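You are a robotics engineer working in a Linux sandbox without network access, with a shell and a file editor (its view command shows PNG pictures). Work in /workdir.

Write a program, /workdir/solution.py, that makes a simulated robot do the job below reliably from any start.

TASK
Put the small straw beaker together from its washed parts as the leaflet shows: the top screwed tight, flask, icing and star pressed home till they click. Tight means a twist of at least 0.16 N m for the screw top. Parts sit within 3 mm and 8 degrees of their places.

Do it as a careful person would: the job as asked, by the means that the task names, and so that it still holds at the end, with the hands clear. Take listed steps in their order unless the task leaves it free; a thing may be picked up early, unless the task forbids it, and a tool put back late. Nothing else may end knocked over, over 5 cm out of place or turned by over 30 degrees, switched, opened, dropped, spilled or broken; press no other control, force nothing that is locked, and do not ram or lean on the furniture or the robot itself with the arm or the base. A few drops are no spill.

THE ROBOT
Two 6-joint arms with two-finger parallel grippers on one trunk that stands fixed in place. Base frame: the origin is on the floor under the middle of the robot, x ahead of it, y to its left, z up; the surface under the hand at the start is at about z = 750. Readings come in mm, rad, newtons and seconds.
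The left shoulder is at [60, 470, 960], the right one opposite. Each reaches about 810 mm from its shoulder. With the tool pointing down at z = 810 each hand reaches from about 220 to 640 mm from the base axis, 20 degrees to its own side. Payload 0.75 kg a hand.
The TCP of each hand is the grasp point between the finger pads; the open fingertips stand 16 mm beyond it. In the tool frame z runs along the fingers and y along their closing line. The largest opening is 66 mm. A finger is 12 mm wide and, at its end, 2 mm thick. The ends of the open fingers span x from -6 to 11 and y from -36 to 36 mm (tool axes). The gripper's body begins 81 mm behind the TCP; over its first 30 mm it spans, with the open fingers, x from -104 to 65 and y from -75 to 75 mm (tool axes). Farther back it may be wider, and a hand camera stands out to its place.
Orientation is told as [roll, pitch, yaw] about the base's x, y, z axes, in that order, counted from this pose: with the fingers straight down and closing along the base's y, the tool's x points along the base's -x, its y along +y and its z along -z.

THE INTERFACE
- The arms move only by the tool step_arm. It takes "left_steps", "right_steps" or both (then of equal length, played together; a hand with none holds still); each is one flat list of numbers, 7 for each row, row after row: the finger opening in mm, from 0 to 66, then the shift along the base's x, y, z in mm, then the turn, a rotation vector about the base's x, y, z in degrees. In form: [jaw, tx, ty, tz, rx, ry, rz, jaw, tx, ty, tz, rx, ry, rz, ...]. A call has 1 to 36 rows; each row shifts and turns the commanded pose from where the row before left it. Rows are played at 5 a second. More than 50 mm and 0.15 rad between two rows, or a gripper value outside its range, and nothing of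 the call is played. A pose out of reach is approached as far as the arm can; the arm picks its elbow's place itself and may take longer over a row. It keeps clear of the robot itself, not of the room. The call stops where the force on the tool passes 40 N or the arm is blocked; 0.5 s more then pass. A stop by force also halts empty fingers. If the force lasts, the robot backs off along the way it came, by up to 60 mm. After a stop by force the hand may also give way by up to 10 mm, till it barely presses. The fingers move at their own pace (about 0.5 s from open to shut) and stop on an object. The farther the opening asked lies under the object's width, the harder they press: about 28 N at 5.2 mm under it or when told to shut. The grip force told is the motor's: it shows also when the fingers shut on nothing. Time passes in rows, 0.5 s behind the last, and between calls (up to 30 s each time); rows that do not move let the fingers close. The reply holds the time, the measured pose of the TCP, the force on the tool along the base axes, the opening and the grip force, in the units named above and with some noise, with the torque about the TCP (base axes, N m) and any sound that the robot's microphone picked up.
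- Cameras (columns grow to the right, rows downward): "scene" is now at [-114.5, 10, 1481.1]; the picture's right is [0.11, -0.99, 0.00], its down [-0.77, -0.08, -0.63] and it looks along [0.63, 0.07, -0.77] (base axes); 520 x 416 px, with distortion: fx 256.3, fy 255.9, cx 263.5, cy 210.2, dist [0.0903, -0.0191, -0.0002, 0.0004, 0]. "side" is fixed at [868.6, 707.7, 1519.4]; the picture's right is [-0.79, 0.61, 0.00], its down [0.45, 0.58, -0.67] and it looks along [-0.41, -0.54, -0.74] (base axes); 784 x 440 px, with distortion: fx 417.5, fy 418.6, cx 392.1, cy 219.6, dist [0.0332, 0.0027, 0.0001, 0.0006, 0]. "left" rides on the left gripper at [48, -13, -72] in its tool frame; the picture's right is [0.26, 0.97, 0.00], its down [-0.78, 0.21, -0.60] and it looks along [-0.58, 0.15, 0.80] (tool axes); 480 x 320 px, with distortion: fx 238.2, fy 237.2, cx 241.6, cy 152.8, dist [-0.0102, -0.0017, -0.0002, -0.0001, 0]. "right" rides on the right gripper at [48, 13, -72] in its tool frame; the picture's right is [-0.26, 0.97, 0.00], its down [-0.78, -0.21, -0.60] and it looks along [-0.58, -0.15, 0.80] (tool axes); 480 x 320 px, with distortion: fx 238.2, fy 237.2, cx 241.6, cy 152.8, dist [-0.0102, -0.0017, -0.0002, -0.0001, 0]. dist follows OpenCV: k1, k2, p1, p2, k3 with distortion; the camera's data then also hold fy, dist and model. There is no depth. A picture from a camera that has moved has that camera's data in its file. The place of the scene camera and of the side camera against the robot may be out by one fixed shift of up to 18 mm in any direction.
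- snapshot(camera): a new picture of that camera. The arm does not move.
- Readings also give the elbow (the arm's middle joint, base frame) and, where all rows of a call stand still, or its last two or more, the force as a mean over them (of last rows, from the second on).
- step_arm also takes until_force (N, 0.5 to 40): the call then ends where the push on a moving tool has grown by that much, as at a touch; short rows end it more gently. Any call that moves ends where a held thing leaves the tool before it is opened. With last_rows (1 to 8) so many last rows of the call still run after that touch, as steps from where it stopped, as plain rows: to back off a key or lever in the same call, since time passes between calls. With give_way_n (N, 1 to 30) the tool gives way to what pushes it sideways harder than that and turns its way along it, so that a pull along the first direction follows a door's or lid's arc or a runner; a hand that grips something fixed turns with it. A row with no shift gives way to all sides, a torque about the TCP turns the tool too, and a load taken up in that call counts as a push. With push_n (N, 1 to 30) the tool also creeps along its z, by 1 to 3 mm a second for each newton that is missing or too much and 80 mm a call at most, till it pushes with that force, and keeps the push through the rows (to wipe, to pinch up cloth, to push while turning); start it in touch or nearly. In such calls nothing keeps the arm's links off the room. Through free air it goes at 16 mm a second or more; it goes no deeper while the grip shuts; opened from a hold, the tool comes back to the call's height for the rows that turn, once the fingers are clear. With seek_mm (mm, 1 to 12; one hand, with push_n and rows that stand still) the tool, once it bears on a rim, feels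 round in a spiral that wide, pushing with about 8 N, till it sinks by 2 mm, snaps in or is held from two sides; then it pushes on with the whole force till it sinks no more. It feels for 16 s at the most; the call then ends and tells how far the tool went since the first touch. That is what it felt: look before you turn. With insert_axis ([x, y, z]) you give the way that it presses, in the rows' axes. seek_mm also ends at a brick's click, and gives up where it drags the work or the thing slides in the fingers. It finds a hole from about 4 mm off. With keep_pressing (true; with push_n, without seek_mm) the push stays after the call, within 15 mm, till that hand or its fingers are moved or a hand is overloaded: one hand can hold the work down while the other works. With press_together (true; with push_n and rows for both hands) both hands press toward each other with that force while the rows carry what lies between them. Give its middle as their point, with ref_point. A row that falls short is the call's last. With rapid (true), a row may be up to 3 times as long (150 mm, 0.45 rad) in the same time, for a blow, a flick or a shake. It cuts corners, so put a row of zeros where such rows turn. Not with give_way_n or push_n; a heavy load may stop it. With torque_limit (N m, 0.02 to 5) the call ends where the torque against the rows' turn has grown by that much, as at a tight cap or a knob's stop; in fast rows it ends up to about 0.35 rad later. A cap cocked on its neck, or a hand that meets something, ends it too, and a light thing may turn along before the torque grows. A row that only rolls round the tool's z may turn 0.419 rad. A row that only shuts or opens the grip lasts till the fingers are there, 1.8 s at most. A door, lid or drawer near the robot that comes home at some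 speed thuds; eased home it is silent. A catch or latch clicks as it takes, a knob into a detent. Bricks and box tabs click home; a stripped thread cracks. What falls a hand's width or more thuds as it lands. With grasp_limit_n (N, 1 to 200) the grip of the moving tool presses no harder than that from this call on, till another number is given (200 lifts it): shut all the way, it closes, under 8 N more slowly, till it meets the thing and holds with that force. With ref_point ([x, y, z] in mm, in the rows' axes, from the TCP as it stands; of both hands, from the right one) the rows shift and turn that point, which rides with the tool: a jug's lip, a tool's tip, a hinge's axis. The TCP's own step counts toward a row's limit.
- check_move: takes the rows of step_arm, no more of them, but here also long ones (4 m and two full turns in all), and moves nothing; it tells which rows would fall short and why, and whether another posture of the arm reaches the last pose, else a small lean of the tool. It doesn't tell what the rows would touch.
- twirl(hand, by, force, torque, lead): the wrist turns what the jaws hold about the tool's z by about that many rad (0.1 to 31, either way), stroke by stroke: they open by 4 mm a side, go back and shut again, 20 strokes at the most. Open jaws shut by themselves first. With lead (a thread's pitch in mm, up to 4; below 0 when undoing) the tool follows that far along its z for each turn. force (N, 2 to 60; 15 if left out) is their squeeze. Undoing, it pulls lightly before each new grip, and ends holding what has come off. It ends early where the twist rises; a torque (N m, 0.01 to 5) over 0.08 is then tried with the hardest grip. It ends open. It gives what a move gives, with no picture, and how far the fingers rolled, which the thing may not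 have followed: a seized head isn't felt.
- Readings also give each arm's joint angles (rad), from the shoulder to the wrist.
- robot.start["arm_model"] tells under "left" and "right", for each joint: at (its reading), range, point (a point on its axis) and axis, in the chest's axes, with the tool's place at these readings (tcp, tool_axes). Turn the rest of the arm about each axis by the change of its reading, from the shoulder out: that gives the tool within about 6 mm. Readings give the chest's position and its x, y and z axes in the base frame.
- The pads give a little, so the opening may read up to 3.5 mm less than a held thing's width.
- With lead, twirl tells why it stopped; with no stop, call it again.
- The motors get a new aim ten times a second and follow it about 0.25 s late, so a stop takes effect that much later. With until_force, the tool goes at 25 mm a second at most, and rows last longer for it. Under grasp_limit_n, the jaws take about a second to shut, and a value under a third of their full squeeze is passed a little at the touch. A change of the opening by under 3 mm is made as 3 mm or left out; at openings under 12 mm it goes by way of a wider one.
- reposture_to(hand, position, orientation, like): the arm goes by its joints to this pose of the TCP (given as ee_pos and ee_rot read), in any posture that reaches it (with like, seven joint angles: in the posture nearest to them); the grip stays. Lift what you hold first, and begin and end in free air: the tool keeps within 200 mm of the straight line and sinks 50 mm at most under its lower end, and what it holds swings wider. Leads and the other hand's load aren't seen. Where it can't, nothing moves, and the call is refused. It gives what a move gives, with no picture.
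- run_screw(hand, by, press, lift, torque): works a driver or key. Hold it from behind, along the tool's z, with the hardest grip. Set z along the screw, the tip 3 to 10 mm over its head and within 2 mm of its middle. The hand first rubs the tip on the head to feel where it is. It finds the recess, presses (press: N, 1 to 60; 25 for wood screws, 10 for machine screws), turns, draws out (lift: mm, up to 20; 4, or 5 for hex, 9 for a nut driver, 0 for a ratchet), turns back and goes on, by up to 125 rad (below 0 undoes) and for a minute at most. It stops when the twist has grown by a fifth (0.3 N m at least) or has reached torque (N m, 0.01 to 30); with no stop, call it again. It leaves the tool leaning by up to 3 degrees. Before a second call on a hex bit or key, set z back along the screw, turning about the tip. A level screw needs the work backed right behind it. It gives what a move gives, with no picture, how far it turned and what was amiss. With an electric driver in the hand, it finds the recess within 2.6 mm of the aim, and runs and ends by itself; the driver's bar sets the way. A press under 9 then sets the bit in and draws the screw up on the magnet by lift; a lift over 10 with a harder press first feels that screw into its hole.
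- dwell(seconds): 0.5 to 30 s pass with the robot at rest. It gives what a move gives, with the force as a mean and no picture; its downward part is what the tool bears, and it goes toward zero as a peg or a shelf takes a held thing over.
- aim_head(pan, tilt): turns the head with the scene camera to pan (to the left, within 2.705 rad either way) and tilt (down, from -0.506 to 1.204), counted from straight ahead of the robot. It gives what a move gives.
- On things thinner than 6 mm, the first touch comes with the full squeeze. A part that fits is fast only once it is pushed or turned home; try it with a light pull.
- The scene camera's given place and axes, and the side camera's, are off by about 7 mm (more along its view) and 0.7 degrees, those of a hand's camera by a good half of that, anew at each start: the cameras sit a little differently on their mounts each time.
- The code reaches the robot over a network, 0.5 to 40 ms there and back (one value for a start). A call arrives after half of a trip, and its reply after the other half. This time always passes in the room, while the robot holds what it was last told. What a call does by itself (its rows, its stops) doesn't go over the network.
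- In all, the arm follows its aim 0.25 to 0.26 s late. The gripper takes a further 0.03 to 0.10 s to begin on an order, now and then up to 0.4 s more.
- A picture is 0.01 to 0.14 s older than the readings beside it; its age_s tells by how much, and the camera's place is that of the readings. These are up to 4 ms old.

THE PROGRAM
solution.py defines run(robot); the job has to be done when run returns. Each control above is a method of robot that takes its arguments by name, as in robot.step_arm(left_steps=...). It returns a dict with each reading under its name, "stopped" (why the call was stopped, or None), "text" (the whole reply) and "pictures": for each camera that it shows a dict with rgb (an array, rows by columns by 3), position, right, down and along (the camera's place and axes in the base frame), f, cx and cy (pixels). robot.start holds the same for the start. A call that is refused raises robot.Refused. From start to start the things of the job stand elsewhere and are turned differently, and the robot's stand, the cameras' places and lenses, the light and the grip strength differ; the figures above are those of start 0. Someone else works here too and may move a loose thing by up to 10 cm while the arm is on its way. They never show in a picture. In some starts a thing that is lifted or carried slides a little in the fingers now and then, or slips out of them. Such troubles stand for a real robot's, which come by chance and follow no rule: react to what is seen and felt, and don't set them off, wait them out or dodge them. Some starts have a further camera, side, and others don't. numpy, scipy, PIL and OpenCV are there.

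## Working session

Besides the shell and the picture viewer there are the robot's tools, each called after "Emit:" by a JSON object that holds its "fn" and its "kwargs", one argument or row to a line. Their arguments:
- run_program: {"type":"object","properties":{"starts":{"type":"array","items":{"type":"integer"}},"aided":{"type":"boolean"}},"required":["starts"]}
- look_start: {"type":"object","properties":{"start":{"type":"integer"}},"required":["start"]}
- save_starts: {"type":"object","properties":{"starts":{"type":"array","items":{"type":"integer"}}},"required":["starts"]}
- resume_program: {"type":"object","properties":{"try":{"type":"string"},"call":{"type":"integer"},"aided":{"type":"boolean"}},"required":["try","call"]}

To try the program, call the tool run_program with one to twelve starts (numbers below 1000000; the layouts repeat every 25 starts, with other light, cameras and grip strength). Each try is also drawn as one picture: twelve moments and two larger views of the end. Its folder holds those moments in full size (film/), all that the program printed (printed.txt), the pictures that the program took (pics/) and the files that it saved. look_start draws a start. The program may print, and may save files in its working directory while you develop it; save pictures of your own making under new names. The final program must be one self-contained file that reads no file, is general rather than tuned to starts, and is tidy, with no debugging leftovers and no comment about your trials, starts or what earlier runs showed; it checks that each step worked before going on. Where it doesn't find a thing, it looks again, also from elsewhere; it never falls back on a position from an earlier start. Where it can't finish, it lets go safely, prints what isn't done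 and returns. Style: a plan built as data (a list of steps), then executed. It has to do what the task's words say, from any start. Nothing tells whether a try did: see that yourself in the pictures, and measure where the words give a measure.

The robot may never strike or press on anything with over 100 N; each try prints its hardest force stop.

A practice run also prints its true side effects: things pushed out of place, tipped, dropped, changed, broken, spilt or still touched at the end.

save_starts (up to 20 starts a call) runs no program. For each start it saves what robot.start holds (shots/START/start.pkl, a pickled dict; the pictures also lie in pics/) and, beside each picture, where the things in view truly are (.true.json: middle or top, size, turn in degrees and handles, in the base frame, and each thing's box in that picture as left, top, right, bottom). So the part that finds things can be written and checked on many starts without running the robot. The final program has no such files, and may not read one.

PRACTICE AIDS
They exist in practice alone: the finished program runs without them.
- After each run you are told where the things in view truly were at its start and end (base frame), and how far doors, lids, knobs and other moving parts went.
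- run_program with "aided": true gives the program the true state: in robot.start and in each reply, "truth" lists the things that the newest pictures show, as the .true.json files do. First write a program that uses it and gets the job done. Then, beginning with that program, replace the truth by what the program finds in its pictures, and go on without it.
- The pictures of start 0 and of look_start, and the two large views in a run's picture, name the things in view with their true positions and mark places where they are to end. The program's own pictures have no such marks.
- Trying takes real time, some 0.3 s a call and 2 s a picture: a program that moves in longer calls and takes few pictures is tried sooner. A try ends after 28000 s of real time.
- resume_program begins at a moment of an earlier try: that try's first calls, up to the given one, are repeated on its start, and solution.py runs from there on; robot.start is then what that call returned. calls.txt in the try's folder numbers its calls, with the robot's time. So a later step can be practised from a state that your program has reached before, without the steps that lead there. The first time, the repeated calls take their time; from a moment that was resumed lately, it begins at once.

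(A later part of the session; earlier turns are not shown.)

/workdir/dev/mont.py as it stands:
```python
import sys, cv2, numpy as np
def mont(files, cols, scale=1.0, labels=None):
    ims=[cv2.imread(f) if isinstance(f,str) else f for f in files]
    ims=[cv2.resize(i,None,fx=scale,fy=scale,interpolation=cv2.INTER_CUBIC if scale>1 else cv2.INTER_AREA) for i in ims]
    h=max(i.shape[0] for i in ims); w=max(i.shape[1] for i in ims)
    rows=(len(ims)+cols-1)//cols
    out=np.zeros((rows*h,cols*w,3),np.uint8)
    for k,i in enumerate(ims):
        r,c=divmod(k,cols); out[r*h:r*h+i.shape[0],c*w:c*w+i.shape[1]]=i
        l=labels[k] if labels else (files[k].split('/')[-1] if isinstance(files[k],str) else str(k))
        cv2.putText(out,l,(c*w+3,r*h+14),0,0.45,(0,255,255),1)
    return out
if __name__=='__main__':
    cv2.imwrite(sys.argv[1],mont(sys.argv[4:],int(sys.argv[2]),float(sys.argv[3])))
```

```bash
cd /workdir; R=runs/047_start210; python dev/mont.py view/a.png 3 0.6 $R/m107_0_loop.jpg $R/m107_1_loop.jpg $R/m109_0_loop.jpg $R/m109_1_loop.jpg $R/m111_0_loop.jpg $R/m111_1_loop.jpg; grep -n -E "m10[3-9]|m11[0-3]|parts" $R/notes.txt | tail -30 | cut -c1-260
```

```text
1045:1158   m113 0.82 straw at [296.   13.  806.3] tilt 0.2 d [-0.  -0.1  0. ] [-0.   0.   0.9] sq -0.00 true-est [ 0.1 -2.8  0.2] tilt 0
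1046:1158   parts flask 0.73 [ 0.  -0.1  0. ] band 0.83 [ 0.3 -0.4  0.2] collar 0.72 [-0.1  0.8  0.4] sieve 0.00 [0. 0. 0.] seal 0.00 [0. 0. 0.] top 0.89 [ 0.2  0.4 -0. ] straw 0.82 [-0.  -0.1  0. ]
1047:1158   m113 0.34 loop at [297.5   9.2 907.2] tilt 7.5 d [ 1.6 -1.  -5. ] [ 1.2 -7.4 -7. ] sq 0.00 true-est [-1.8 -2.3 -1.2] tilt 21
1048:1158   m113 0.95 boot at [296.2  13.2 750.8] tilt 0.2 d [-0.  -0.1  0.8] [ 0.2 -0.1 -0. ] sq -0.00 true-est [ 0.8 -2.2 -1.4] tilt 0
1049:1158   m113 0.80 straw at [296.   13.  806.3] tilt 0.2 d [-0.1 -0.   0. ] [-0.   0.   0.9] sq -0.00 true-est [ 0.1 -2.7  0.2] tilt 0
1050:1158   parts flask 0.73 [ 0.  -0.1  0. ] band 0.83 [ 0.3 -0.4  0.2] collar 0.74 [-0.1  0.8  0.4] sieve 0.00 [0. 0. 0.] seal 0.00 [0. 0. 0.] top 0.87 [ 0.2  0.4 -0. ] straw 0.80 [-0.1 -0.   0. ]
1051:1158   m113 0.20 loop at [295.   14.7 915.2] tilt 1.5 d [-1.3  0.9 -2.6] [-0.2 -1.4  1.6] sq -0.00 true-est [  1.1  -4.2 -11.7] tilt 21
1052:1158   m113 0.95 boot at [296.2  13.2 750.8] tilt 0.2 d [ 0.  -0.1  0.8] [ 0.2 -0.1 -0. ] sq -0.00 true-est [ 0.8 -2.2 -1.4] tilt 0
1053:1158   m113 0.89 straw at [296.   13.  806.3] tilt 0.2 d [-0.1 -0.1 -0. ] [-0.   0.   0.7] sq 0.00 true-est [ 0.  -2.8  0.2] tilt 0
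1054:1158   parts flask 0.75 [ 0. -0.  0.] band 0.87 [ 0.3 -0.5  0.2] collar 0.72 [-0.1  0.8  0.4] sieve 0.00 [0. 0. 0.] seal 0.00 [0. 0. 0.] top 0.84 [0.2 0.4 0. ] straw 0.89 [-0.1 -0.1 -0. ]
1075:1294   parts flask 0.78 [ 0.  -0.1  0. ] band 0.86 [ 0.3 -0.5  0.1] collar 0.74 [-0.2  0.7  0.4] sieve 0.00 [0. 0. 0.] seal 0.00 [0. 0. 0.] top 0.75 [0.2 0.3 0. ] straw 0.88 [-0.1 -0.1 -0. ]
1079:1294   parts flask 0.75 [ 0.  -0.1  0. ] band 0.87 [ 0.3 -0.5  0.1] collar 0.74 [-0.1  0.7  0.4] sieve 0.00 [0. 0. 0.] seal 0.00 [0. 0. 0.] top 0.89 [0.2 0.3 0. ] straw 0.89 [-0.1 -0.1  0. ]
1083:1294   parts flask 0.75 [ 0.  -0.1  0. ] band 0.85 [ 0.2 -0.5  0.1] collar 0.74 [-0.1  0.7  0.4] sieve 0.00 [0. 0. 0.] seal 0.00 [0. 0. 0.] top 0.87 [0.2 0.3 0. ] straw 0.88 [-0.1 -0.1  0. ]
1087:1294   parts flask 0.82 [ 0.  -0.1  0. ] band 0.83 [ 0.2 -0.5  0.1] collar 0.73 [-0.2  0.7  0.3] sieve 0.00 [0. 0. 0.] seal 0.00 [0. 0. 0.] top 0.84 [0.2 0.3 0.1] straw 0.92 [-0.1 -0.1  0. ]
1107:1414   parts flask 0.80 [ 0.1 -0.1  0. ] band 0.80 [ 0.2 -0.5  0.2] collar 0.73 [-0.1  0.8  0.4] sieve 0.00 [0. 0. 0.] seal 0.00 [0. 0. 0.] top 0.73 [ 0.1  0.3 -0. ] straw 0.82 [-0.1 -0.1  0. ]
1111:1414   parts flask 0.77 [ 0.1 -0.1  0. ] band 0.85 [ 0.1 -0.5  0.2] collar 0.73 [-0.1  0.8  0.4] sieve 0.00 [0. 0. 0.] seal 0.00 [0. 0. 0.] top 0.87 [ 0.2  0.3 -0. ] straw 0.83 [-0.  -0.1  0.1]
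1115:1414   parts flask 0.77 [ 0.1 -0.1  0. ] band 0.87 [ 0.1 -0.5  0.2] collar 0.74 [-0.1  0.8  0.4] sieve 0.00 [0. 0. 0.] seal 0.00 [0. 0. 0.] top 0.86 [ 0.1  0.3 -0. ] straw 0.83 [-0.1 -0.1  0.1]
1119:1414   parts flask 0.74 [ 0.1 -0.1  0. ] band 0.85 [ 0.1 -0.6  0.2] collar 0.72 [-0.1  0.8  0.4] sieve 0.00 [0. 0. 0.] seal 0.00 [0. 0. 0.] top 0.83 [0.2 0.3 0. ] straw 0.87 [-0.1 -0.1 -0. ]
1137:1537   parts flask 0.85 [-0. -0.  0.] band 0.89 [ 0.1 -0.4  0.1] collar 0.72 [-0.1  0.8  0.4] sieve 0.00 [0. 0. 0.] seal 0.00 [0. 0. 0.] top 0.77 [0.2 0.4 0. ] straw 0.84 [-0.1 -0.1  0. ]
1141:1537   parts flask 0.88 [ 0.  -0.1  0. ] band 0.88 [ 0.2 -0.5  0.1] collar 0.75 [-0.1  0.8  0.4] sieve 0.00 [0. 0. 0.] seal 0.00 [0. 0. 0.] top 0.91 [0.3 0.4 0. ] straw 0.84 [-0.  -0.1  0. ]
1145:1537   parts flask 0.88 [-0.  -0.1  0. ] band 0.90 [ 0.2 -0.5  0.1] collar 0.73 [-0.1  0.8  0.4] sieve 0.00 [0. 0. 0.] seal 0.00 [0. 0. 0.] top 0.88 [0.3 0.4 0. ] straw 0.84 [-0.1 -0.1  0.1]
1149:1537   parts flask 0.88 [-0.  -0.1  0. ] band 0.87 [ 0.1 -0.5  0.1] collar 0.73 [-0.1  0.7  0.4] sieve 0.00 [0. 0. 0.] seal 0.00 [0. 0. 0.] top 0.85 [0.3 0.4 0.1] straw 0.90 [-0.1 -0.1 -0. ]
1168:1669   parts flask 0.82 [ 0.  -0.1  0. ] band 0.86 [ 0.1 -0.5  0.2] collar 0.70 [-0.1  0.8  0.4] sieve 0.00 [0. 0. 0.] seal 0.00 [0. 0. 0.] top 0.76 [0.1 0.4 0. ] straw 0.85 [-0.2 -0.1 -0.1]
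1172:1669   parts flask 0.82 [ 0.  -0.1  0. ] band 0.82 [ 0.2 -0.5  0.2] collar 0.71 [-0.1  0.8  0.4] sieve 0.00 [0. 0. 0.] seal 0.00 [0. 0. 0.] top 0.90 [0.2 0.4 0. ] straw 0.85 [-0.1 -0.  -0.1]
1176:1669   parts flask 0.82 [ 0.  -0.1  0. ] band 0.84 [ 0.1 -0.5  0.2] collar 0.70 [-0.1  0.8  0.4] sieve 0.00 [0. 0. 0.] seal 0.00 [0. 0. 0.] top 0.88 [0.2 0.4 0.1] straw 0.84 [-0.1 -0.  -0.1]
1180:1669   parts flask 0.79 [ 0.  -0.1  0. ] band 0.87 [ 0.1 -0.5  0.2] collar 0.71 [-0.1  0.8  0.4] sieve 0.00 [0. 0. 0.] seal 0.00 [0. 0. 0.] top 0.85 [0.2 0.4 0. ] straw 0.93 [-0.1 -0.1  0. ]
1201:1792   parts flask 0.75 [0. 0. 0.] band 0.91 [ 0.2 -0.5  0.1] collar 0.68 [-0.1  0.7  0.3] sieve 0.00 [0. 0. 0.] seal 0.00 [0. 0. 0.] top 0.76 [ 0.1  0.4 -0. ] straw 0.84 [-0.1 -0.1  0. ]
1205:1792   parts flask 0.72 [0.1 0.  0. ] band 0.87 [ 0.1 -0.5  0.1] collar 0.70 [-0.1  0.7  0.3] sieve 0.00 [0. 0. 0.] seal 0.00 [0. 0. 0.] top 0.90 [ 0.2  0.4 -0. ] straw 0.85 [-0.  -0.1  0. ]
1209:1792   parts flask 0.75 [0. 0. 0.] band 0.90 [ 0.1 -0.5  0.1] collar 0.70 [-0.1  0.7  0.3] sieve 0.00 [0. 0. 0.] seal 0.00 [0. 0. 0.] top 0.88 [ 0.2  0.4 -0. ] straw 0.85 [-0.1 -0.1  0. ]
1213:1792   parts flask 0.73 [-0. -0.  0.] band 0.90 [ 0.1 -0.5  0.1] collar 0.67 [-0.2  0.7  0.3] sieve 0.00 [0. 0. 0.] seal 0.00 [0. 0. 0.] top 0.85 [0.2 0.4 0. ] straw 0.94 [-0.1 -0.1 -0. ]
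```

View /workdir/view/a.png

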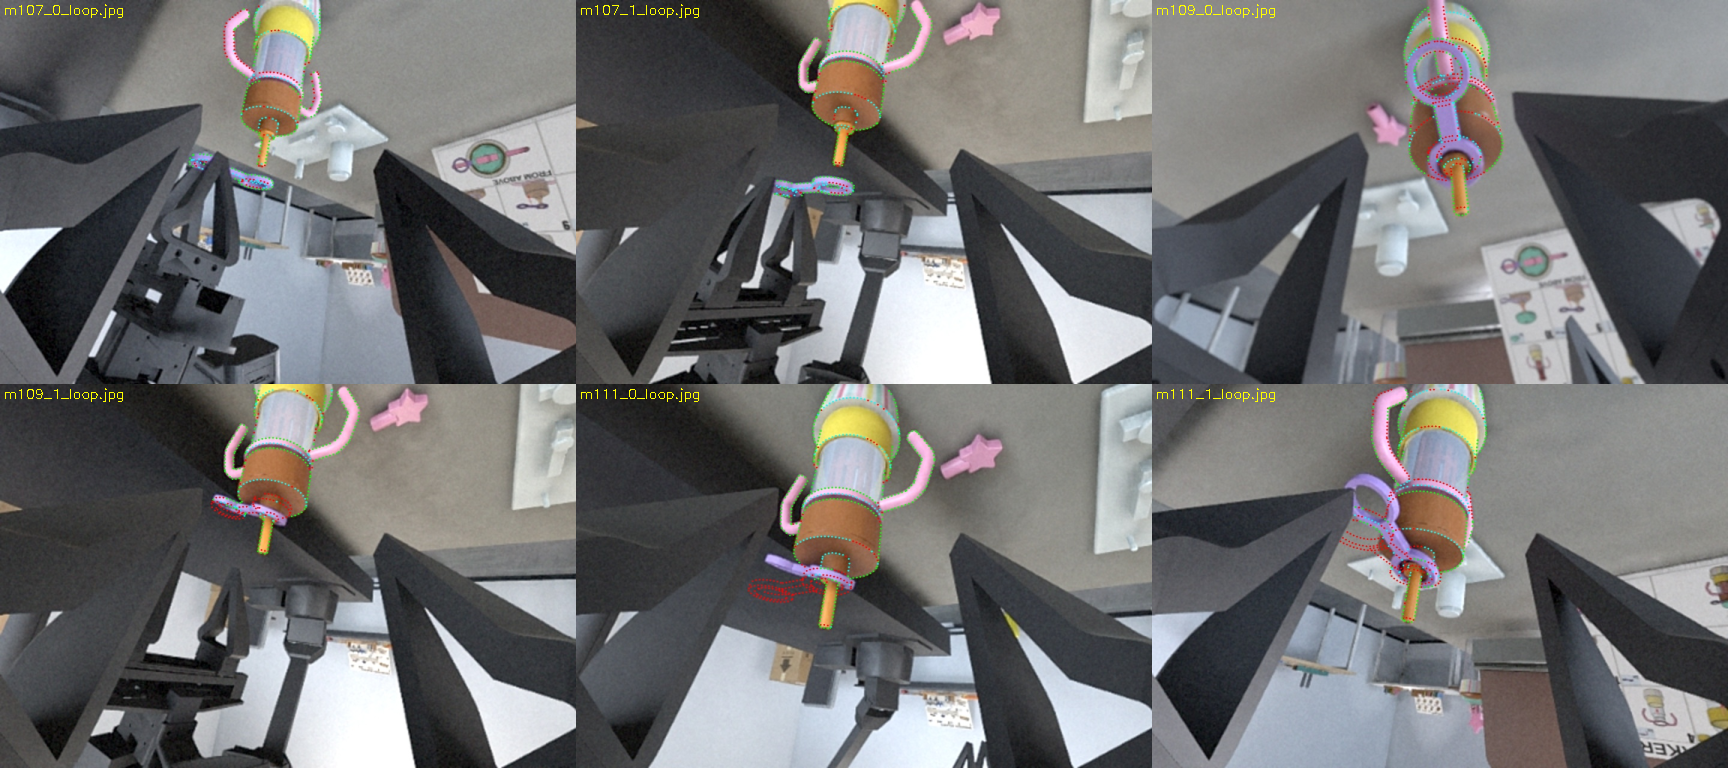

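```bash
cd /workdir; R=runs/047_start210; awk '$1>=1070 && $1<=1135' $R/notes.txt | grep -v parts | cut -c1-220 | head -60; awk -F'[ :]' '1' $R/calls.txt | sed -n 835,875p | cut -c1-200
```

```text
1070   m102 0.81 straw at [296.7  10.9 807.3] tilt 0.6 d [-0.5 -2.1 -0.4] [-0.6  0.9  0.7] sq -0.00 true-est [-0.4 -1.  -0.8] tilt 0
1070   m102 0.43 boot at [297.2  11.3 751.3] tilt 0.1 d [-2.5  1.1  1.3] [-0.1  0.1  0. ] sq 0.00 true-est [-0.2 -0.3 -1.9] tilt 0
1070   m102 0.93 top at [297.3  11.5 874.3] tilt 0.1 d [-0.1  0.  -0. ] [ 0. -0.  0.] sq 0.00 true-est [-0.3 -0.5 -0.8] tilt 0
1070 misfit straw [0.5 0.7 0.5 0. ] support 0.81
1070 == loop call 813 cpu 268 real 1884
1070 pick loop right cost 1.1 direct True lean 10 open 54 tool z [-0.02  0.17 -0.98] q [ 27.  44.  75.  10.  59. -75.]
1074   m103 0.91 loop at [ 508.3 -162.8  772.1] tilt 0.5 d [-3.8 -1.  -0.5] [ 0.  -0.7  0.5] sq 0.00 true-est [-0.8 -3.2 -0.1] tilt 0
1074    glide ahead 42.7 off [-2.   0.5  0.1] twist 1.2 push 1.4
1076    glide ahead 25.1 off [-0.6 -2.1 -0.2] twist 0.8 push 1.6
1076    glide ahead 7.9 off [-0.9 -0.1 -0. ] twist 0.0 push 0.3
1077    glide ahead 3.0 off [-0.1 -0.6 -0.1] twist 0.0 push 1.5
1078    glide ahead 1.9 off [ 0.4 -0.7 -0.1] twist 0.0 push 0.5
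1078    glide ahead 0.8 off [ 0.2 -0.6 -0.1] twist 0.0 push 1.4
1079    glide ahead -0.7 off [ 0.5 -0.2 -0. ] twist 0.0 push 1.0
1079    glide ahead 17.3 off [ 0.5 -0.2 -0. ] twist 0.0 push 1.0
1080    glide ahead 12.0 off [0.3 0.4 0. ] twist 0.0 push 1.4
1081    glide ahead 5.5 off [0.4 1.2 0.1] twist 0.0 push 1.3
1082    glide ahead 2.9 off [-1.  -0.4 -0. ] twist 0.0 push 1.3
1082    glide ahead 0.4 off [ 0.2 -1.  -0.1] twist 0.0 push 0.4
1085  shut 29.4 force 7.9 at (np.float64(-0.9190337552083248), array([ 0.32935786, -1.07312282, -0.12157045]))
1085    glide ahead 15.0 off [0. 0. 0.] twist 0.0 push -2.2
1086    glide ahead 7.3 off [1.4 0.3 0. ] twist 0.0 push 1.5
1087    glide ahead 3.6 off [ 0.9 -0.   0. ] twist 0.0 push 0.6
1088    glide ahead 2.0 off [ 0.3 -0.1  0. ] twist 0.7 push 1.8
1088    glide ahead 0.1 off [ 0.1 -1.7  0. ] twist 0.0 push 0.8
1090   m104 0.92 loop at [ 507.1 -162.   812.8] tilt 1.6 d [-0. -0.  0.] [0. 0. 0.] sq 0.01 true-est [-2.8 -3.1  0.4] tilt 2
1100    glide ahead 20.9 off [-0.3 -2.3  0. ] twist 0.0 push 1.4
1100    glide ahead 3.0 off [ 0.1 -0.2  0. ] twist 0.0 push 0.2
1101    glide ahead 2.5 off [ 0.2 -0.1  0. ] twist 0.0 push 0.2
1102    glide ahead 2.6 off [ 0.1 -0.1  0. ] twist 0.0 push 0.0
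1102    glide ahead 0.4 off [-0.  -0.1  0. ] twist 0.0 push 0.2
1112   m107 0.95 loop at [297.2   9.1 961.6] tilt 1.8 d [ 0.4 -0.9  0.5] [0.2 1.7 2.5] sq -0.00 true-est [-1.4  1.7 -1.5] tilt 2
1112   m107 0.89 boot at [297.3  11.9 751.8] tilt 0.6 d [0.2 0.5 1.8] [0.5 0.3 0. ] sq -0.00 true-est [-0.4 -0.8 -2.5] tilt 0
1112   m107 0.82 straw at [297.7  11.3 807.4] tilt 0.6 d [ 0.2 -0.1  0.1] [-0.   0.   0.1] sq 0.00 true-est [-1.1 -0.6 -0.9] tilt 0
1112    glide ahead 44.9 off [0.8 1.4 0. ] twist 3.0 push -0.1
1114    glide ahead 39.2 off [-1.6  1.   0. ] twist 1.9 push 0.4
1115    glide ahead 28.0 off [0.3 0.5 0. ] twist 0.0 push 0.9
1116    glide ahead 19.0 off [0.3 0.9 0. ] twist 0.0 push 0.8
1117    glide ahead 8.7 off [ 0.  -0.5  0. ] twist 0.0 push 0.5
1118    glide ahead 2.8 off [ 0.2 -1.   0. ] twist 0.0 push 1.1
1118    glide ahead 0.2 off [-0.3 -0.4  0. ] twist 0.0 push 1.3
1119    glide ahead -0.6 off [-0.3  0.4  0. ] twist 0.0 push 0.2
1120    glide ahead -0.5 off [-0.3  0.4  0. ] twist 0.0 push -0.4
1121    glide ahead -0.5 off [-0.3  0.4  0. ] twist 0.9 push 0.0
1121    glide ahead -0.9 off [0.  0.4 0. ] twist 0.0 push 0.8
1121    glide ahead 6.1 off [0.  0.4 0. ] twist 0.0 push 0.8
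1122    glide ahead 3.4 off [0.4 0.7 0. ] twist 0.0 push 1.8
1123    glide ahead 1.3 off [0.5 0.4 0. ] twist 0.0 push 1.9
1124    glide ahead 0.7 off [ 0.3 -0.2  0. ] twist 0.0 push 1.9
1124    glide ahead 0.0 off [ 0.3 -0.3  0. ] twist 0.0 push 1.3
1124  loop attempt 0: 7.6 of 11.6 left; [ 0.3 -0.3  0. ]
1124    glide ahead 8.6 off [ 0.3 -0.3  0. ] twist 0.0 push 1.3
1125    glide ahead 4.8 off [0.2 0.  0. ] twist 0.0 push 2.1
1126    glide ahead 3.7 off [ 0.4 -0.3  0. ] twist 0.0 push 2.4
1127    glide ahead 1.7 off [ 0.3 -0.2  0. ] twist 0.0 push 1.1
1127    glide ahead 0.3 off [0.2 0.6 0. ] twist 0.0 push 0.7
1127  hop attempt 0: 0.0
1129    glide ahead 22.0 off [ 0. -0.  0.] twist 0.0 push -1.2
1130    glide ahead 17.8 off [-0.5  0.8 -0.1] twist 0.0 push 1.4
1130    glide ahead 10.9 off [-0.2  0.5 -0. ] twist 0.0 push 1.7
835 1100.3 s step_arm
836 1101.0 s step_arm
837 1101.8 s step_arm
838 1102.5 s step_arm
839 1106.2 s step_arm
840 1106.2 s snapshot
841 1111.9 s step_arm
842 1111.9 s snapshot
843 1111.9 s snapshot
844 1114.5 s step_arm
845 1115.4 s step_arm
846 1116.1 s step_arm
847 1116.9 s step_arm
848 1117.6 s step_arm
849 1118.4 s step_arm
850 1119.1 s step_arm
851 1119.9 s step_arm
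852 1120.6 s step_arm
853 1121.3 s step_arm
854 1122.1 s step_arm
855 1122.8 s step_arm
856 1123.6 s step_arm
857 1124.3 s step_arm
858 1125.2 s step_arm
859 1125.9 s step_arm
860 1126.7 s step_arm
861 1127.4 s step_arm
862 1128.8 s step_arm
863 1129.7 s step_arm
864 1130.5 s step_arm
865 1131.2 s step_arm
866 1132.0 s step_arm
867 1132.7 s step_arm
868 1133.8 s step_arm
869 1133.9 s snapshot
870 1133.9 s snapshot
871 1139.7 s step_arm
872 1141.3 s step_arm
873 1141.3 s snapshot
874 1146.0 s step_arm
875 1146.0 s snapshot
```

```bash
cd /workdir; cat src/e_motion.py
```

```text
# ---------------------------------------------------------------- moving the arms

JOINT_STIFFNESS = np.array([60, 350, 300, 15, 55, 15]) * 1000.0
JOINT_PLAY = np.array([7, 20, 12, 4, 2, 8]) / 1000.0
LEAST_SLACK = np.array([0.1, 0.05, 0.1, 0.1, 0.1, 0.1])
LINK_RADIUS = 45.0
PLATFORM_EDGE, PLATFORM_TOP = 186.0, 837.0
PARKED = {hand: joints_for(hand, frame((270, 440 * SIDE[hand], 1020), tool_rotation(-0.3 * SIDE[hand], 0.2))) for hand in HANDS}


class Setback(Exception):
    """Something did not go as planned; the step is taken again from a fresh look."""


class Slip(Setback):
    """What the fingers held has left them."""

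    def __init__(self, message, arm):
        super().__init__(message)
        self.arm = arm


def strain(joints):
    """How awkward a posture is: next to a limit, stretched out, or with the wrist nearly straight."""
    if joints is None:
        return np.inf
    slack = np.minimum(joints - JOINT_LOW, JOINT_HIGH - joints)
    slack[1], slack[2], slack[4] = min(slack[1], joints[1] + 0.9), min(slack[2], joints[2] - 0.4), min(slack[4], joints[4] - 0.1)
    if (slack < LEAST_SLACK).any():
        return np.inf
    return 0.03 * (slack ** -2.0).sum() + 0.15 * joints[3] ** 2 + 0.03 * joints[5] ** 2


def sag(joints):
    """How far the arm's weight bends its joints."""
    return np.array([0, 0.015, 0.01, 0, 0, 0])


def way_in(tool):
    """The direction in which a hand comes to its grasp: along its own axis, but steeper if that leans little."""
    return unit(tool[:3, 2] * [1, 1, 1.6])


def backed_off(tool, distance):
    return shifted(tool, -distance * way_in(tool))


def finger_distance(points, opening):
    """About how far points in the tool's frame are from the fingers."""
    x, y, z = points.T
    back, side = FINGER_TIP - z, np.abs(y) - opening / 2
    beyond = np.array([np.maximum(-back, back - 98),
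                       np.maximum(-side, np.maximum(0.92 * (side - 1.8 - 0.44 * back), side - 28)),
                       np.maximum(np.maximum(0.94 * (-2.5 - 0.36 * back - x), 0.97 * (x - 9 - 0.24 * back)), np.abs(x) - 29)])
    return np.linalg.norm(np.maximum(beyond, 0), axis=0) + np.minimum(beyond.max(0), 0)


def box_distance(points):
    beyond = np.abs(points[:, None] - HAND_BOXES.mean(1)) - np.diff(HAND_BOXES, axis=1)[:, 0] / 2
    return (np.linalg.norm(np.maximum(beyond, 0), axis=2) + np.minimum(beyond.max(2), 0)).min(1)


def link_distance(points, start, end):
    along = np.clip((points - start) @ (end - start) / ((end - start) @ (end - start)), 0, 1)
    return np.linalg.norm(points - start - along[:, None] * (end - start), axis=1) - LINK_RADIUS


def hand_corners(opening):
    tips = [(x, y * (opening / 2 + 1.8), FINGER_TIP) for x in (-2.5, 9) for y in (-1, 1)]
    knuckles = [(x, y * (opening / 2 + 28), -44) for x in (-29, 29) for y in (-1, 1)]
    return np.vstack([tips, knuckles, HAND_PIECES[0].mesh.vertices])


def headroom(points):
    """How high the lowest of the points is over the table or the robot's platform."""
    over_platform = np.maximum(points[:, 2] - PLATFORM_TOP, points[:, 0] - PLATFORM_EDGE)
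    return min(points[:, 2].min() - TABLE, over_platform.min())


class Room:
    """Points of everything that an arm has to keep clear of."""
    CELL, FAR = 24.0, 40.0

    def __init__(self, clouds):
        self.points = np.vstack([*clouds, (0, 0, -1000)])
        cells, self.cell_of = np.unique(np.round(self.points / self.CELL), axis=0, return_inverse=True)
        self.cells, self.tree = cells * self.CELL, cKDTree(self.points)

    def gap(self, arm, joints, opening, load=None):
        """The least distance of the hand, the forearm and a load in the tool's frame from the points."""
        tool, elbow, wrist = arm.links(joints)

        def distance(points):
            local = apply(inverse(tool), points)
            bulky = np.minimum(box_distance(local), link_distance(points, elbow, wrist))
            return np.minimum(finger_distance(local, opening), bulky - np.clip(0.65 * bulky, 0, 6))

        rough = distance(self.cells)
        near = self.points[(rough < min(rough.min() + self.CELL, self.FAR) + self.CELL)[self.cell_of.ravel()]]
        gap = min(distance(near).min(initial=self.FAR), headroom(apply(tool, hand_corners(opening))))
        if load is not None:
            carried = apply(tool, load)
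            gap = min(gap, headroom(carried), self.tree.query(carried, distance_upper_bound=self.FAR)[0].min())
        return gap

    def hides(self, eye, point, spare):
        """Whether something stands between the eye and the last stretch before the point."""
        ray = point + np.arange(spare, np.linalg.norm(eye - point), 6)[:, None] * unit(eye - point)
        return self.tree.query(ray, distance_upper_bound=10)[0].min(initial=10) < 10 or headroom(ray) < 25


class Arm:
    """One arm: its calibration, what it was last told, and what it holds."""

    def __init__(self, rig, hand):
        self.rig, self.hand = rig, hand
        self.calibration = Calibration(hand)
        self.aim, self.slack, self.jaw = self.joints, np.zeros(6), OPEN
        self.way, self.drag = np.zeros(3), 0.0
        self.held = self.hold = None
        self.steadying = False

    @property
    def posture(self):
        reading, hand = self.rig.reading, self.hand
        rotation = Rotation.from_euler("xyz", reading[f"{hand}_ee_rot"]).as_matrix() @ TOOL_DOWN
        return Posture(frame(reading[f"{hand}_ee_pos"], rotation), np.delete(reading[f"{hand}_joint angles"], 2),
                       reading[f"{hand}_width"])

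    @property
    def joints(self):
        posture = self.posture
        exact = joints_for(self.hand, posture.pose)
        return exact if exact is not None and np.abs(exact - posture.joints).max() < 0.03 else posture.joints

    @property
    def pose(self):
        return self.calibration.tool(self.posture)

    @property
    def force(self):
        return np.array(self.rig.reading[f"{self.hand}_ft_force"])

    @property
    def held_pose(self):
        return self.pose @ self.held.pose

    @property
    def load(self):
        return None if self.held is None else apply(self.held.pose, self.held.part.sparse)

    def links(self, joints):
        tool, elbow, wrist = forward(self.hand, joints + self.calibration.zeros())
        base = self.calibration.base()
        return base @ tool, apply(base, elbow), apply(base, wrist)

    def solve(self, pose):
        joints = joints_for(self.hand, inverse(self.calibration.base()) @ pose)
        return None if joints is None else joints - self.calibration.zeros()

    def cloud(self, joints=None):
        """Points of the hand, its load and the forearm, as the other arm has to respect them."""
        tool, elbow, wrist = self.links(self.joints if joints is None else joints)
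        pieces = [HAND_PIECES[side].sparse + side * self.posture.width / 2 * Y for side in (-1, 0, 1)]
        pieces += [] if self.held is None else [self.load]
        girth = LINK_RADIUS * np.vstack([np.eye(3), -np.eye(3)])
        return np.vstack([apply(tool, np.vstack(pieces)), *(np.linspace(elbow, wrist, 12) + out for out in girth)])

    def follow(self, postures, pace=40.0, rest=0, **options):
        """Moves by the joints through the postures, at most pace mm a row."""
        poses = [forward(self.hand, self.aim)[0]]
        for start, end in zip([self.aim, *postures], postures):
            probes = [forward(self.hand, joints)[0] for joints in np.linspace(start, end, 9)]
            need = max(max(np.linalg.norm(b[:3, 3] - a[:3, 3]) / pace,
                           np.linalg.norm(rotvec_of(b[:3, :3] @ a[:3, :3].T)) / 0.14) for a, b in zip(probes, probes[1:]))
            count = int(max(8 * need, np.abs(end - start).max() / 0.16)) + 1
            poses += [forward(self.hand, joints)[0] for joints in np.linspace(start, end, count + 1)[1:]]
            self.aim, self.slack = end, np.clip(self.slack + end - start, -JOINT_PLAY / 2, JOINT_PLAY / 2)
        poses += poses[-1:] * rest
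        rows = [[self.jaw, *(b - a)[:3, 3], *rotvec_of(b[:3, :3] @ a[:3, :3].T) / DEG] for a, b in zip(poses, poses[1:])]
        for first in range(0, len(rows), 36):
            steps = {f"{self.hand}_steps": np.ravel(rows[first:first + 36]).tolist()}
            reply = self.rig.call("step_arm", **steps, **options)
            if reply["stopped"]:
                self.aim = self.joints
                message = f"the {self.hand} arm was stopped: {reply['stopped']}"
                raise Slip(message, self) if "left the tool" in message else Setback(message)

    def settle(self):
        """Tells the arm outright the pose that it stands in, so that later rows count from a known one."""
        joints = self.joints
        pose = forward(self.hand, joints - sag(joints))[0]
        self.rig.call("reposture_to", hand=self.hand, position=pose[:3, 3].tolist(), like=np.insert(joints, 2, 0).tolist(),
                      orientation=Rotation.from_matrix(pose[:3, :3] @ TOOL_DOWN).as_euler("xyz").tolist())
        self.aim = joints - sag(joints)

    def set_jaw(self, opening, squeeze=200):
        self.jaw = float(opening)
        self.follow([], rest=3, grasp_limit_n=squeeze)

    def nudge(self, point, shift, twist=np.zeros(3), push=np.zeros(3)):
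        """Shifts the aim, turns it about a point of the tool and adds a push there, taking up the joints' play."""
        aim = self.links(self.aim)[0]
        rotation = turn(twist) @ aim[:3, :3]
        joints = self.solve(frame(apply(aim, point) + shift - rotation @ point, rotation))
        if joints is None or np.abs(joints - self.aim).max() > 0.6:
            raise Setback(f"the {self.hand} arm is at the end of its reach")
        levers = [apply(self.links(self.aim + 1e-4 * joint)[0], point) - apply(aim, point) for joint in np.eye(6)]
        change = joints - self.aim + 1e4 * np.dot(levers, push) / JOINT_STIFFNESS
        play = (np.sign(change) * JOINT_PLAY / 2 - self.slack) * np.minimum(np.abs(change) / 0.002, 1)
        self.follow([self.aim + change + play], pace=20)

    def miss(self, goal, point, way):
        """How far the point still has to go along the way, how far it is off that line, and the turn to make."""
        pose = self.pose
        miss = apply(goal, point) - apply(pose, point)
        twist = rotvec_of(goal[:3, :3] @ pose[:3, :3].T)
        return miss @ way, miss - (miss @ way) * way, twist * (np.linalg.norm(twist) > 0.7 * DEG)

    def glide(self, goal, way, point=np.zeros(3), within=1.5, pace=20.0, feel=7.0):
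        """Steers a point of the tool along a line to the goal; gives the distance left if it met something.

        That is where the push has grown by feel over the drag of the joints, as last felt going this way.
        """
        if way @ self.way < 0.95:
            self.way, self.drag = way, -self.force @ way + 8
        stalled = False
        for _ in range(60):
            ahead, aside, twist = self.miss(goal, point, way)
            off = np.linalg.norm(aside)
            note(f"   glide ahead {ahead:.1f} off {np.round(aside, 1)} twist {np.linalg.norm(twist) / DEG:.1f} push {-self.force @ way:.1f}")  #dbg
            if ahead < 0.7 and off < within:
                break
            step = np.clip(0.7 * (ahead - 1), 1.0, pace)
            if stalled:
                self.nudge(point, step * way)
            else:
                step *= ahead >= 0.7 and off < within + 0.25 * ahead
                self.nudge(point, 0.7 * aside + step * way, 0.5 * twist)
            left, push = self.miss(goal, point, way)[0], -self.force @ way
            stalled = step > 0 and left > 0.7 and ahead - left < 0.3 * step
            freely = ahead - left > max(0.7 * step, 0.8)
            if push > self.drag + feel * (1 + freely):
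                self.nudge(point, -0.5 * step * way)
                note(f"   met at {left:.1f} push {push:.1f} free {self.drag:.1f}")  #dbg
                return max(left, 0.1)
            if freely:
                self.drag = min(push, self.drag + 1)
        return 0.0

    def press(self, goal, point, force):
        """Pushes a point of the tool straight down, ever harder, till a click, a slip past the goal or that force."""
        start, added = self.force[2], 0
        while added < 2 * force and self.force[2] < min(start + force, 33) and not self.rig.clicks:
            ahead, aside, twist = self.miss(goal, point, -Z)
            if ahead < -5:
                break
            self.nudge(point, 0.5 * aside, 0.4 * twist, -3 * Z)
            added += 3
            note(f"   press {added} left {self.miss(goal, point, -Z)[0]:.1f} off {np.round(aside, 1)} force {self.force}")  #dbg
        self.nudge(point, np.zeros(3), push=np.clip(self.force[2] - start, 0, added) * Z)

    def back_away(self):
        """Draws the fingers out the way that they would come in."""
        tool = self.pose
        self.glide(backed_off(tool, 22), -way_in(tool), np.array([FINGER_MIDDLE, 0, FINGER_TIP]), within=4, pace=8, feel=20)
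        joints = self.solve(backed_off(tool, 60))
        self.follow([self.raised(self.aim, 30) if strain(joints) == np.inf else joints - sag(joints)], pace=15, rest=1)

    def raised(self, joints, height):
        """A posture with the tool higher, and nearer to the shoulder if need be."""
        pose = self.links(joints)[0]
        inward = unit((SHOULDER[self.hand] - pose[:3, 3]) * [1, 1, 0])
        for pull in (0, 0.3, 0.7):
            higher = self.solve(shifted(pose, height * (Z + pull * inward)))
            if strain(higher) < np.inf and np.abs(higher - joints).max() < 1.2:
                return higher
        return joints - height / 500 * np.eye(6)[1]

    def route(self, goal, room):
        """Postures that lead to the goal clear of the room, and well above the table between the ends."""
        ends, load, opening = [self.joints, goal], self.load, self.posture.width
        extent = hand_corners(opening) if load is None else np.vstack([hand_corners(opening), load])
        tools = [self.links(joints)[0] for joints in ends]
        gaps = np.array([room.gap(self, joints, opening, load) for joints in ends])
        heights = np.array([headroom(apply(tool, extent)) for tool in tools])

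        def clear(start, end):
            count = int(np.abs(end - start) @ [30, 30, 25, 10, 12, 6]) + 2
            for share in np.random.default_rng(0).permutation(np.linspace(0, 1, count)):
                joints = start + share * (end - start)
                tool = self.links(joints)[0]
                away = np.array([(tool - near)[:3, 3] for near in tools])
                floor = min(100, *(heights - 6 + 0.5 * np.linalg.norm(away[:, :2], axis=1)))
                margin = min(22, *(gaps - 3 + 0.12 * np.linalg.norm(away, axis=1)))
                if headroom(apply(tool, extent)) < floor or room.gap(self, joints, opening, load) < margin:
                    return False
            return True

        if clear(*ends):
            return [goal]
        random, trees = np.random.default_rng(0), [[[end]] for end in ends]
        for attempt in range(500):
            mine, theirs, scale = trees[attempt % 2], trees[1 - attempt % 2], min(attempt / 40, 1)
            path = mine[int(len(mine) * random.random() ** 2)]
            stop = self.raised(path[-1], random.uniform(40 - 40 * scale, 110))
            stop = stop + scale * (random.uniform(0, 0.5) * (PARKED[self.hand] - stop) * (random.random(6) < 0.6)
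                                   + random.normal(size=6) * [0.08, 0.06, 0.1, 0.1, 0.1, 0.2])
            if strain(stop) < np.inf and clear(path[-1], stop):
                mine.append([*path, stop])
                for rest in sorted(theirs, key=lambda rest: np.abs(rest[-1] - stop).sum())[:2]:
                    if clear(stop, rest[-1]):
                        return shortened([*path, stop, *rest[::-1]][::1 - attempt % 2 * 2], clear)
        return None


def shortened(path, clear):
    """The stops after the path's start, without those that can be passed by."""
    if len(path) == 1:
        return []
    farthest = next(k for k in range(len(path) - 1, 0, -1) if k == 1 or clear(path[0], path[k]))
    return [path[farthest], *shortened(path[farthest:], clear)]


class Rig:
    """The robot, its latest readings and what it has heard."""

    def __init__(self, robot):
        self.robot, self.reading, self.clicks = robot, robot.start, 0
        self.arms = {hand: Arm(self, hand) for hand in HANDS}
        for hand, arm in self.arms.items():
            view = self.view(hand, robot.start)
            arm.calibration.told_mount = inverse(arm.posture.pose) @ view.told
            calibrate_mount(view)

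    def call(self, control, **arguments):
        try:
            self.reading = getattr(self.robot, control)(**arguments)
        except self.robot.Refused as refusal:
            for arm in self.arms.values():
                arm.aim = arm.joints
            raise Setback(f"{control} was refused: {refusal}") from refusal
        self.listen(self.reading)
        log_reply(self.reading, self, arguments)  #dbg
        return self.reading

    def listen(self, reply):
        self.clicks += any(line.startswith("heard") and ("click" in line or "snap" in line) for line in reply["text"].splitlines())

    def view(self, hand, reply=None):
        reply = reply or self.robot.snapshot(camera=hand)
        self.listen(reply)
        log_view(self, hand, reply)  #dbg
        return View(hand, reply["pictures"][hand], {name: arm.posture for name, arm in self.arms.items()},
                    {name: arm.calibration for name, arm in self.arms.items()})
```

```bash
cd /workdir; cat src/d_find.py | sed -n 1,239p; cat dev/off.py dev/t6.py
```

```text
# ---------------------------------------------------------------- finding things

WHOLE_TABLE = ((200, -560), (860, 800))
UNSETTLED = (15, 15, 5, 12 * DEG, 12 * DEG, 15 * DEG)
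RACKED = (3, 3, 0.5, DEG, DEG, 3 * DEG)
LANDMARKS = ("band", "top", "icing", "sieve", "seal")


def background(level, hidden):
    """The level round each pixel: a wide median that hidden pixels do not sway."""
    small = cv2.resize(level, None, fx=0.25, fy=0.25, interpolation=cv2.INTER_AREA)
    low, span = small.min(), np.ptp(small) + 1e-3
    steps = np.where(hidden[::4, ::4], np.indices(small.shape).sum(0) % 2, (small - low) / span) * 255
    return cv2.resize(cv2.medianBlur(steps.astype(np.uint8), 41) * (span / 255) + low, level.shape[::-1])


class Evidence:
    """How much each pixel of a view looks like a part, where nothing known is in the picture."""

    def __init__(self, view, part, known=()):
        self.view, self.camera = view, view.camera()
        hidden = cv2.dilate(view.mask(*view.hands, *known), np.ones((5, 5))) > 0
        if part.colour is None:
            level = cv2.GaussianBlur(part.stands_out(view.rgb), None, 1)
            looks = np.clip((level - background(level, hidden)) / 0.35, 0, 1)
        else:
            looks = likeness(view.rgb, part)
        self.map = np.dstack([looks * ~hidden, ~hidden]).astype(np.float32)

    def at(self, points):
        """The likeness and the visibility of points, both weighted by how large they are seen."""
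        seen = apply(inverse(self.camera), points).astype(np.float32)
        pixels = self.view.project(seen).astype(np.float32)
        size = (seen[..., 2:] > 30) * (300 / np.maximum(seen[..., 2:], 250)) ** 2
        return cv2.remap(self.map, pixels, None, cv2.INTER_LINEAR) * size


def middle_of(part):
    return part.sparse.mean(0)


def resting(part, tilt, yaw, floor):
    """The part's pose as it rests on a floor, with its middle over the origin."""
    rotation = turn(yaw * Z) @ turn(tilt * DEG * X)
    return frame([*-(rotation @ middle_of(part))[:2], floor - (part.mesh.vertices @ rotation[2]).min()], rotation)


def likely_spots(evidence, part, area, floor, count):
    """The points of the area over which the pictures show the most of the part's looks."""
    height = apply(resting(part, part.rests[0], 0, floor), [0, 0, part.rim[1]] if part.rim else middle_of(part))[2]
    grid = np.stack(np.meshgrid(*(np.arange(low, high, 4.0) for low, high in zip(*area)), height), -1)[:, :, 0]
    total = sum(each.at(grid) for each in evidence)
    if part.rim:
        off = np.hypot(*np.mgrid[-14:15, -14:15]) * 4 - part.rim[0]
        narrow, wide = (np.exp(-(off / width) ** 2) for width in (4, 12))
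        share = cv2.filter2D(total[..., 0] / (total[..., 1] + 0.15), -1, narrow / narrow.sum() - 0.9 * wide / wide.sum())
    else:
        total = cv2.GaussianBlur(total, None, part.mesh.radius / 9)
        share = total[..., 0] / (total[..., 1] + 0.15)
    peaks = (share >= cv2.dilate(share, np.ones((15, 15)))) & (share > 0.02)
    return grid[peaks][np.argsort(-share[peaks])[:count]] * [1, 1, 0]


def likely_poses(evidence, part, spot, floor, tilts):
    """For each way to lie, the poses near the spot that cover most of the part's looks, as (share, pose)."""
    points = part.sparse[np.random.default_rng(0).permutation(len(part.sparse))[:70]]
    steps = [0] if part.rim else np.linspace(-0.6, 0.6, 11) * part.mesh.radius
    shifts = spot + np.array([(x, y, 0) for x in steps for y in steps])
    evidence = [each for each in evidence if each.at(shifts[None] + floor * Z)[..., 1].any()]
    found = []
    for tilt in tilts if evidence else ():
        period = 2 * np.pi if tilt % 180 else part.symmetry
        poses = [resting(part, tilt, yaw, floor) for yaw in np.arange(0, period + 0.01, 10 * DEG)]
        clouds = np.vstack([apply(pose, points) + shifts[:, None] for pose in poses])
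        total = sum(each.at(clouds) for each in evidence).mean(1).reshape(len(poses), -1, 2)
        share = total[..., 0] / (total[..., 1] + 0.1)
        merit = share * np.sqrt(total[..., 1])
        best = merit.max(1).argmax()
        for k in {best, (best + 18) % 36 if period > np.pi else best}:
            found.append((share[k, merit[k].argmax()], shifted(poses[k], shifts[merit[k].argmax()])))
    return found


def floors_under(part, spot, board):
    """The heights that a part may rest at there, and how flat it may lie on them."""
    beyond = (np.abs(apply(inverse(board.pose), spot)[:2]) - BOARD_HALF).max() if board else np.inf
    if beyond > part.mesh.radius + 15:
        return [TABLE], [RESTING]
    return [TABLE] * bool(beyond > -25) + [TABLE + BOARD_THICKNESS] * bool(beyond < 25), [RESTING, UNSETTLED]


def fitted(views, body, others, reaches=(14, 8, 4, 2)):
    """Fits the body from a rough guess; gives the share of its outline that is borne out."""
    seeing = [view for view in views if view.shows(body)]
    return support(refine(seeing, [body], others, reaches, moving_views=False), body, doubt=20) if seeing else 0


def locate(views, part, things, area=WHOLE_TABLE):
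    """Finds a part that lies loose, among the things known so far; None where nothing fits."""
    others = [body for body in things.values() if body.part is not part]
    masked = [body for body in others if part.colour is None or not (body.part.clear or body.part.name == "board")]
    evidence = [Evidence(view, part, masked) for view in views]
    tried = [(0.0, 0.0, None)]

    def attempt(share, pose, spread):
        body = Body(part, pose, spread)
        tried.append((fitted(views, body, others) - 0.06 * (spread is UNSETTLED), share, body))
        tried.sort(key=lambda entry: -entry[0])
        note(f"    guess {part.name} share {share:.2f} support {[e[0] for e in tried if e[2] is body][0]:.2f} at {body.centre.round()} axis {body.pose[:3, 2].round(2)}")  #dbg

    for spot in likely_spots(evidence, part, area, TABLE, 5):
        floors, spreads = floors_under(part, spot, things.get("board"))
        guesses = sorted((guess for floor in floors for guess in likely_poses(evidence, part, spot, floor, part.rests)),
                         key=lambda guess: -guess[0])
        for share, pose in guesses[:5]:
            if share > max(0.1, 0.7 * guesses[0][0]):
                for spread in spreads:
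                    attempt(share, pose, spread)
        if tried[0][0] > 0.6:
            return tried[0][2]
    random = np.random.default_rng(0)
    for _ in range(24):
        agreed, share, body = tried[0]
        if 0.2 < agreed < 0.6 and UNSETTLED in floors_under(part, body.centre, things.get("board"))[1]:
            jolted = body.anew(UNSETTLED)
            jolted.x[:6] = random.normal(size=6) * [3, 3, 3, 0.25, 0.25, 0.25]
            attempt(share, jolted.pose, UNSETTLED)
    agreed, share, body = tried[0]
    return body if agreed > (0.33 if part.colour and share > 0.3 else 0.48) else None


def sweep(terms, low, high):
    """The pose on the table, with x, y and yaw within bounds, that best suits the terms: (evidence, points, weights)."""
    random = np.random.default_rng(0)
    tries = random.uniform(low, high, (20000, 3))
    for spread in (20, 10, 4, 0):
        merit = 0
        for evidence, points, weights in terms:
            flat = (points[:, :2] @ [1, 1j]) * np.exp(1j * tries[:, 2:]) + tries[:, :2] @ [[1], [1j]]
            placed = np.dstack([flat.real, flat.imag, 0 * flat.real + points[:, 2] + TABLE])
            total = sum(each.at(placed) for each in evidence)
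            merit = merit + ((total[..., 0] - 0.2 * total[..., 1]) / (total[..., 1] + 0.2)) @ weights
        best = tries[np.argsort(-merit)[:40]]
        tries = np.repeat(best, 50, 0) + spread * random.normal(size=(2000, 3)) * [1, 1, 0.006]
    return frame([*best[0, :2], TABLE], turn(best[0, 2] * Z))


def locate_board(views):
    """The board, as a bright oblong with the colours of the racked parts in their places."""
    part = PARTS["board"]
    edge = np.array([(x, y) for x in (-1, -0.4, 0.4, 1) for y in (-1, 0, 1) if abs(x) == 1 or y])
    points = np.vstack([np.c_[edge * (BOARD_HALF + out), np.full(len(edge), height)] for out, height in ((-14, 8), (16, 0))])
    terms = [([Evidence(view, part) for view in views], points, np.repeat([1, -1], len(edge)))]
    for name in ON_BOARD:
        cloud = apply(ON_BOARD[name], PARTS[name].sparse)
        cloud = np.random.default_rng(0).permutation(cloud[cloud[:, 2] > 55 * (name == "straw")])[:8]
        terms.append(([Evidence(view, PARTS[name]) for view in views], cloud, np.ones(len(cloud))))
    body = Body(part, sweep(terms, (*WHOLE_TABLE[0], -np.pi), (*WHOLE_TABLE[1], np.pi)))
    agreed = fitted(views, body, [])
    note(f"    board {body.centre} {agreed:.2f}")  #dbg
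    return body if agreed > 0.35 else None


def locate_racked(views, name, things):
    """A part in its own place on the board; None if it is not there."""
    body = Body(PARTS[name], things["board"].pose @ ON_BOARD[name], RACKED)
    return body if fitted(views, body, [other for other in things.values() if other.part is not body.part]) > 0.3 else None


def locate_leaflet(views, things):
    """The leaflet, as the pose that has the most brightness on its sheet and the least next to it."""
    part = PARTS["leaflet"]
    across, up = np.array([(x, s) for x in (-235, -190, -60, 60, 190, 235) for s in (-25, 20, 150, 280)]).T
    points = np.c_[across, np.where(up > 0, 0.485, 1) * up, np.maximum(0.875 * up, 0)]
    terms = [([Evidence(view, part, things.values()) for view in views], points, np.where((np.abs(across) < 210) & (up > 0), 1, -1))]
    body = Body(part, sweep(terms, (400, -400, -2.4), (850, 700, -0.7)))
    agreed = fitted(views, body, list(things.values()))
    note(f"    leaflet {body.centre} {agreed:.2f}")  #dbg
    return body if agreed > 0.3 else None


def rough_calibration(views):
    """Finds the round, coloured parts in each view alone and brings the arms to agree on where they stand."""
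    matches, bodies = [], []
    for part in (PARTS[name] for name in LANDMARKS):
        floor = TABLE + ON_BOARD.get(part.name, np.eye(4))[2, 3]
        sightings = []
        for view in views:
            evidence = [Evidence(view, part)]
            for spot in likely_spots(evidence, part, WHOLE_TABLE, floor, 2):
                for _, pose in likely_poses(evidence, part, spot, floor, [0]):
                    body = Body(part, pose, (20, 20, 8, 3 * DEG, 3 * DEG, 1e-3))
                    found = refine([view], [body], [], (10, 5, 2), moving_views=False)
                    if support(found, body, doubt=12) > 0.45:
                        sightings.append((pose[:3, 3] * [1, 1, 0], found[0]))
        if sightings:
            groups = [{id(m.view): (spot, m) for spot, m in sightings[::-1] if np.linalg.norm(spot - middle) < 55}.values()
                      for middle, _ in sightings]
            spots, group = zip(*max(groups, key=lambda group: sum(m.agreed().sum() for _, m in group)))
            bodies.append(Body(part, shifted(resting(part, 0, 0, floor), np.mean(spots, 0)), (30, 30, *RESTING[2:5], 1e-3)))
            matches += [replace(m, body=bodies[-1]) for m in group]
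            note(f"  landmark {part.name} {len(group)} of {len(sightings)} {[views.index(m.view) for m in group]}")  #dbg
    matches += [match(view, finger, [], 3) for view in views for finger in view.fingers]
    for tolerance in (30, 10, 4, 1.5):
        adjust(matches, [*views[0].calibrations.values(), *bodies], tolerance)
    calibrate(views, bodies, (10, 5, 3))


def calibrate(views, bodies, reaches, others=()):
    """Fits the arms' calibrations and the bodies to all views together."""
    for reach in reaches:
        matches = [match(view, body, [*bodies, *others], reach) for view in views for body in bodies if view.shows(body)]
        matches += [match(view, finger, [], 3) for view in views for finger in view.fingers]
        adjust(matches, [*views[0].calibrations.values(), *bodies, *views], max(reach / 3, 0.5))
    return matches


def find_things(views):
    """Everything that the views show on the table; calibrates the arms on the way."""
    rough_calibration(views)
    things = {}

    def add(name, body):
        if body:
            things[name] = body

    add("board", locate_board(views))
    add("leaflet", locate_leaflet(views, things))
    for name in ON_BOARD if "board" in things else ():
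        add(name, locate_racked(views, name, things))
    for names in (("band", "top", "icing", "sieve"), ("collar", "star", "flask", "boot", *ON_BOARD)):
        for name in names:
            add(name, things.get(name) or locate(views, PARTS[name], things))
        bodies = [body for name, body in things.items() if name != "leaflet"]
        matches = calibrate(views, bodies, (6, 3, 2), [body for body in things.values() if body not in bodies])
    note("survey " + " ".join(f"{name} {support(matches, body):.2f}" for name, body in things.items()))  #dbg
    return things
from core import *
exec(open('/workdir/dev/hooks.py').read())
def note(t): print(t)
class R: pass
def offline(run,name):
    import glob
    d=sorted(glob.glob(f'/workdir/runs/{run}*'))[-1]
    S=pickle.load(open(f'{d}/state_{name}.pkl','rb')); r=R(); r.start=S.get('reading') or load_views(os.path.basename(d))[-1][2]; r.Refused=Exception
    return load_job(r,f'{d}/state_{name}.pkl')
from off import *
import core,time
core.note=lambda t:None; core.DBG=DBG; core.sketch=lambda *a:None; core.dbg_yaw=lambda s:0
job=offline('046_start209','setback981'); cals={a.hand:a.calibration for a in job.arms}; L=load_views('046_start209')
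print(job.things['boot'].pose[:3,3], job.last_seen['star'][:3,3])
base=dict(job.things)
for idx in ((112,113),(114,115),(116,117)):
    V=[view_of(L[i],cals) for i in idx]
    job.things=dict(base); job.things['star']=Body(PARTS['star'],job.last_seen['star'])
    t=time.time(); s=job.measure_beaker(V,'star'); print(idx,{k:round(v,2) for k,v in s.items()},job.things['boot'].pose[:3,3].round(1),np.round(job.misfit(PLAN[10]),1),time.time()-t, V[0].truth['boot']['centre'])
```

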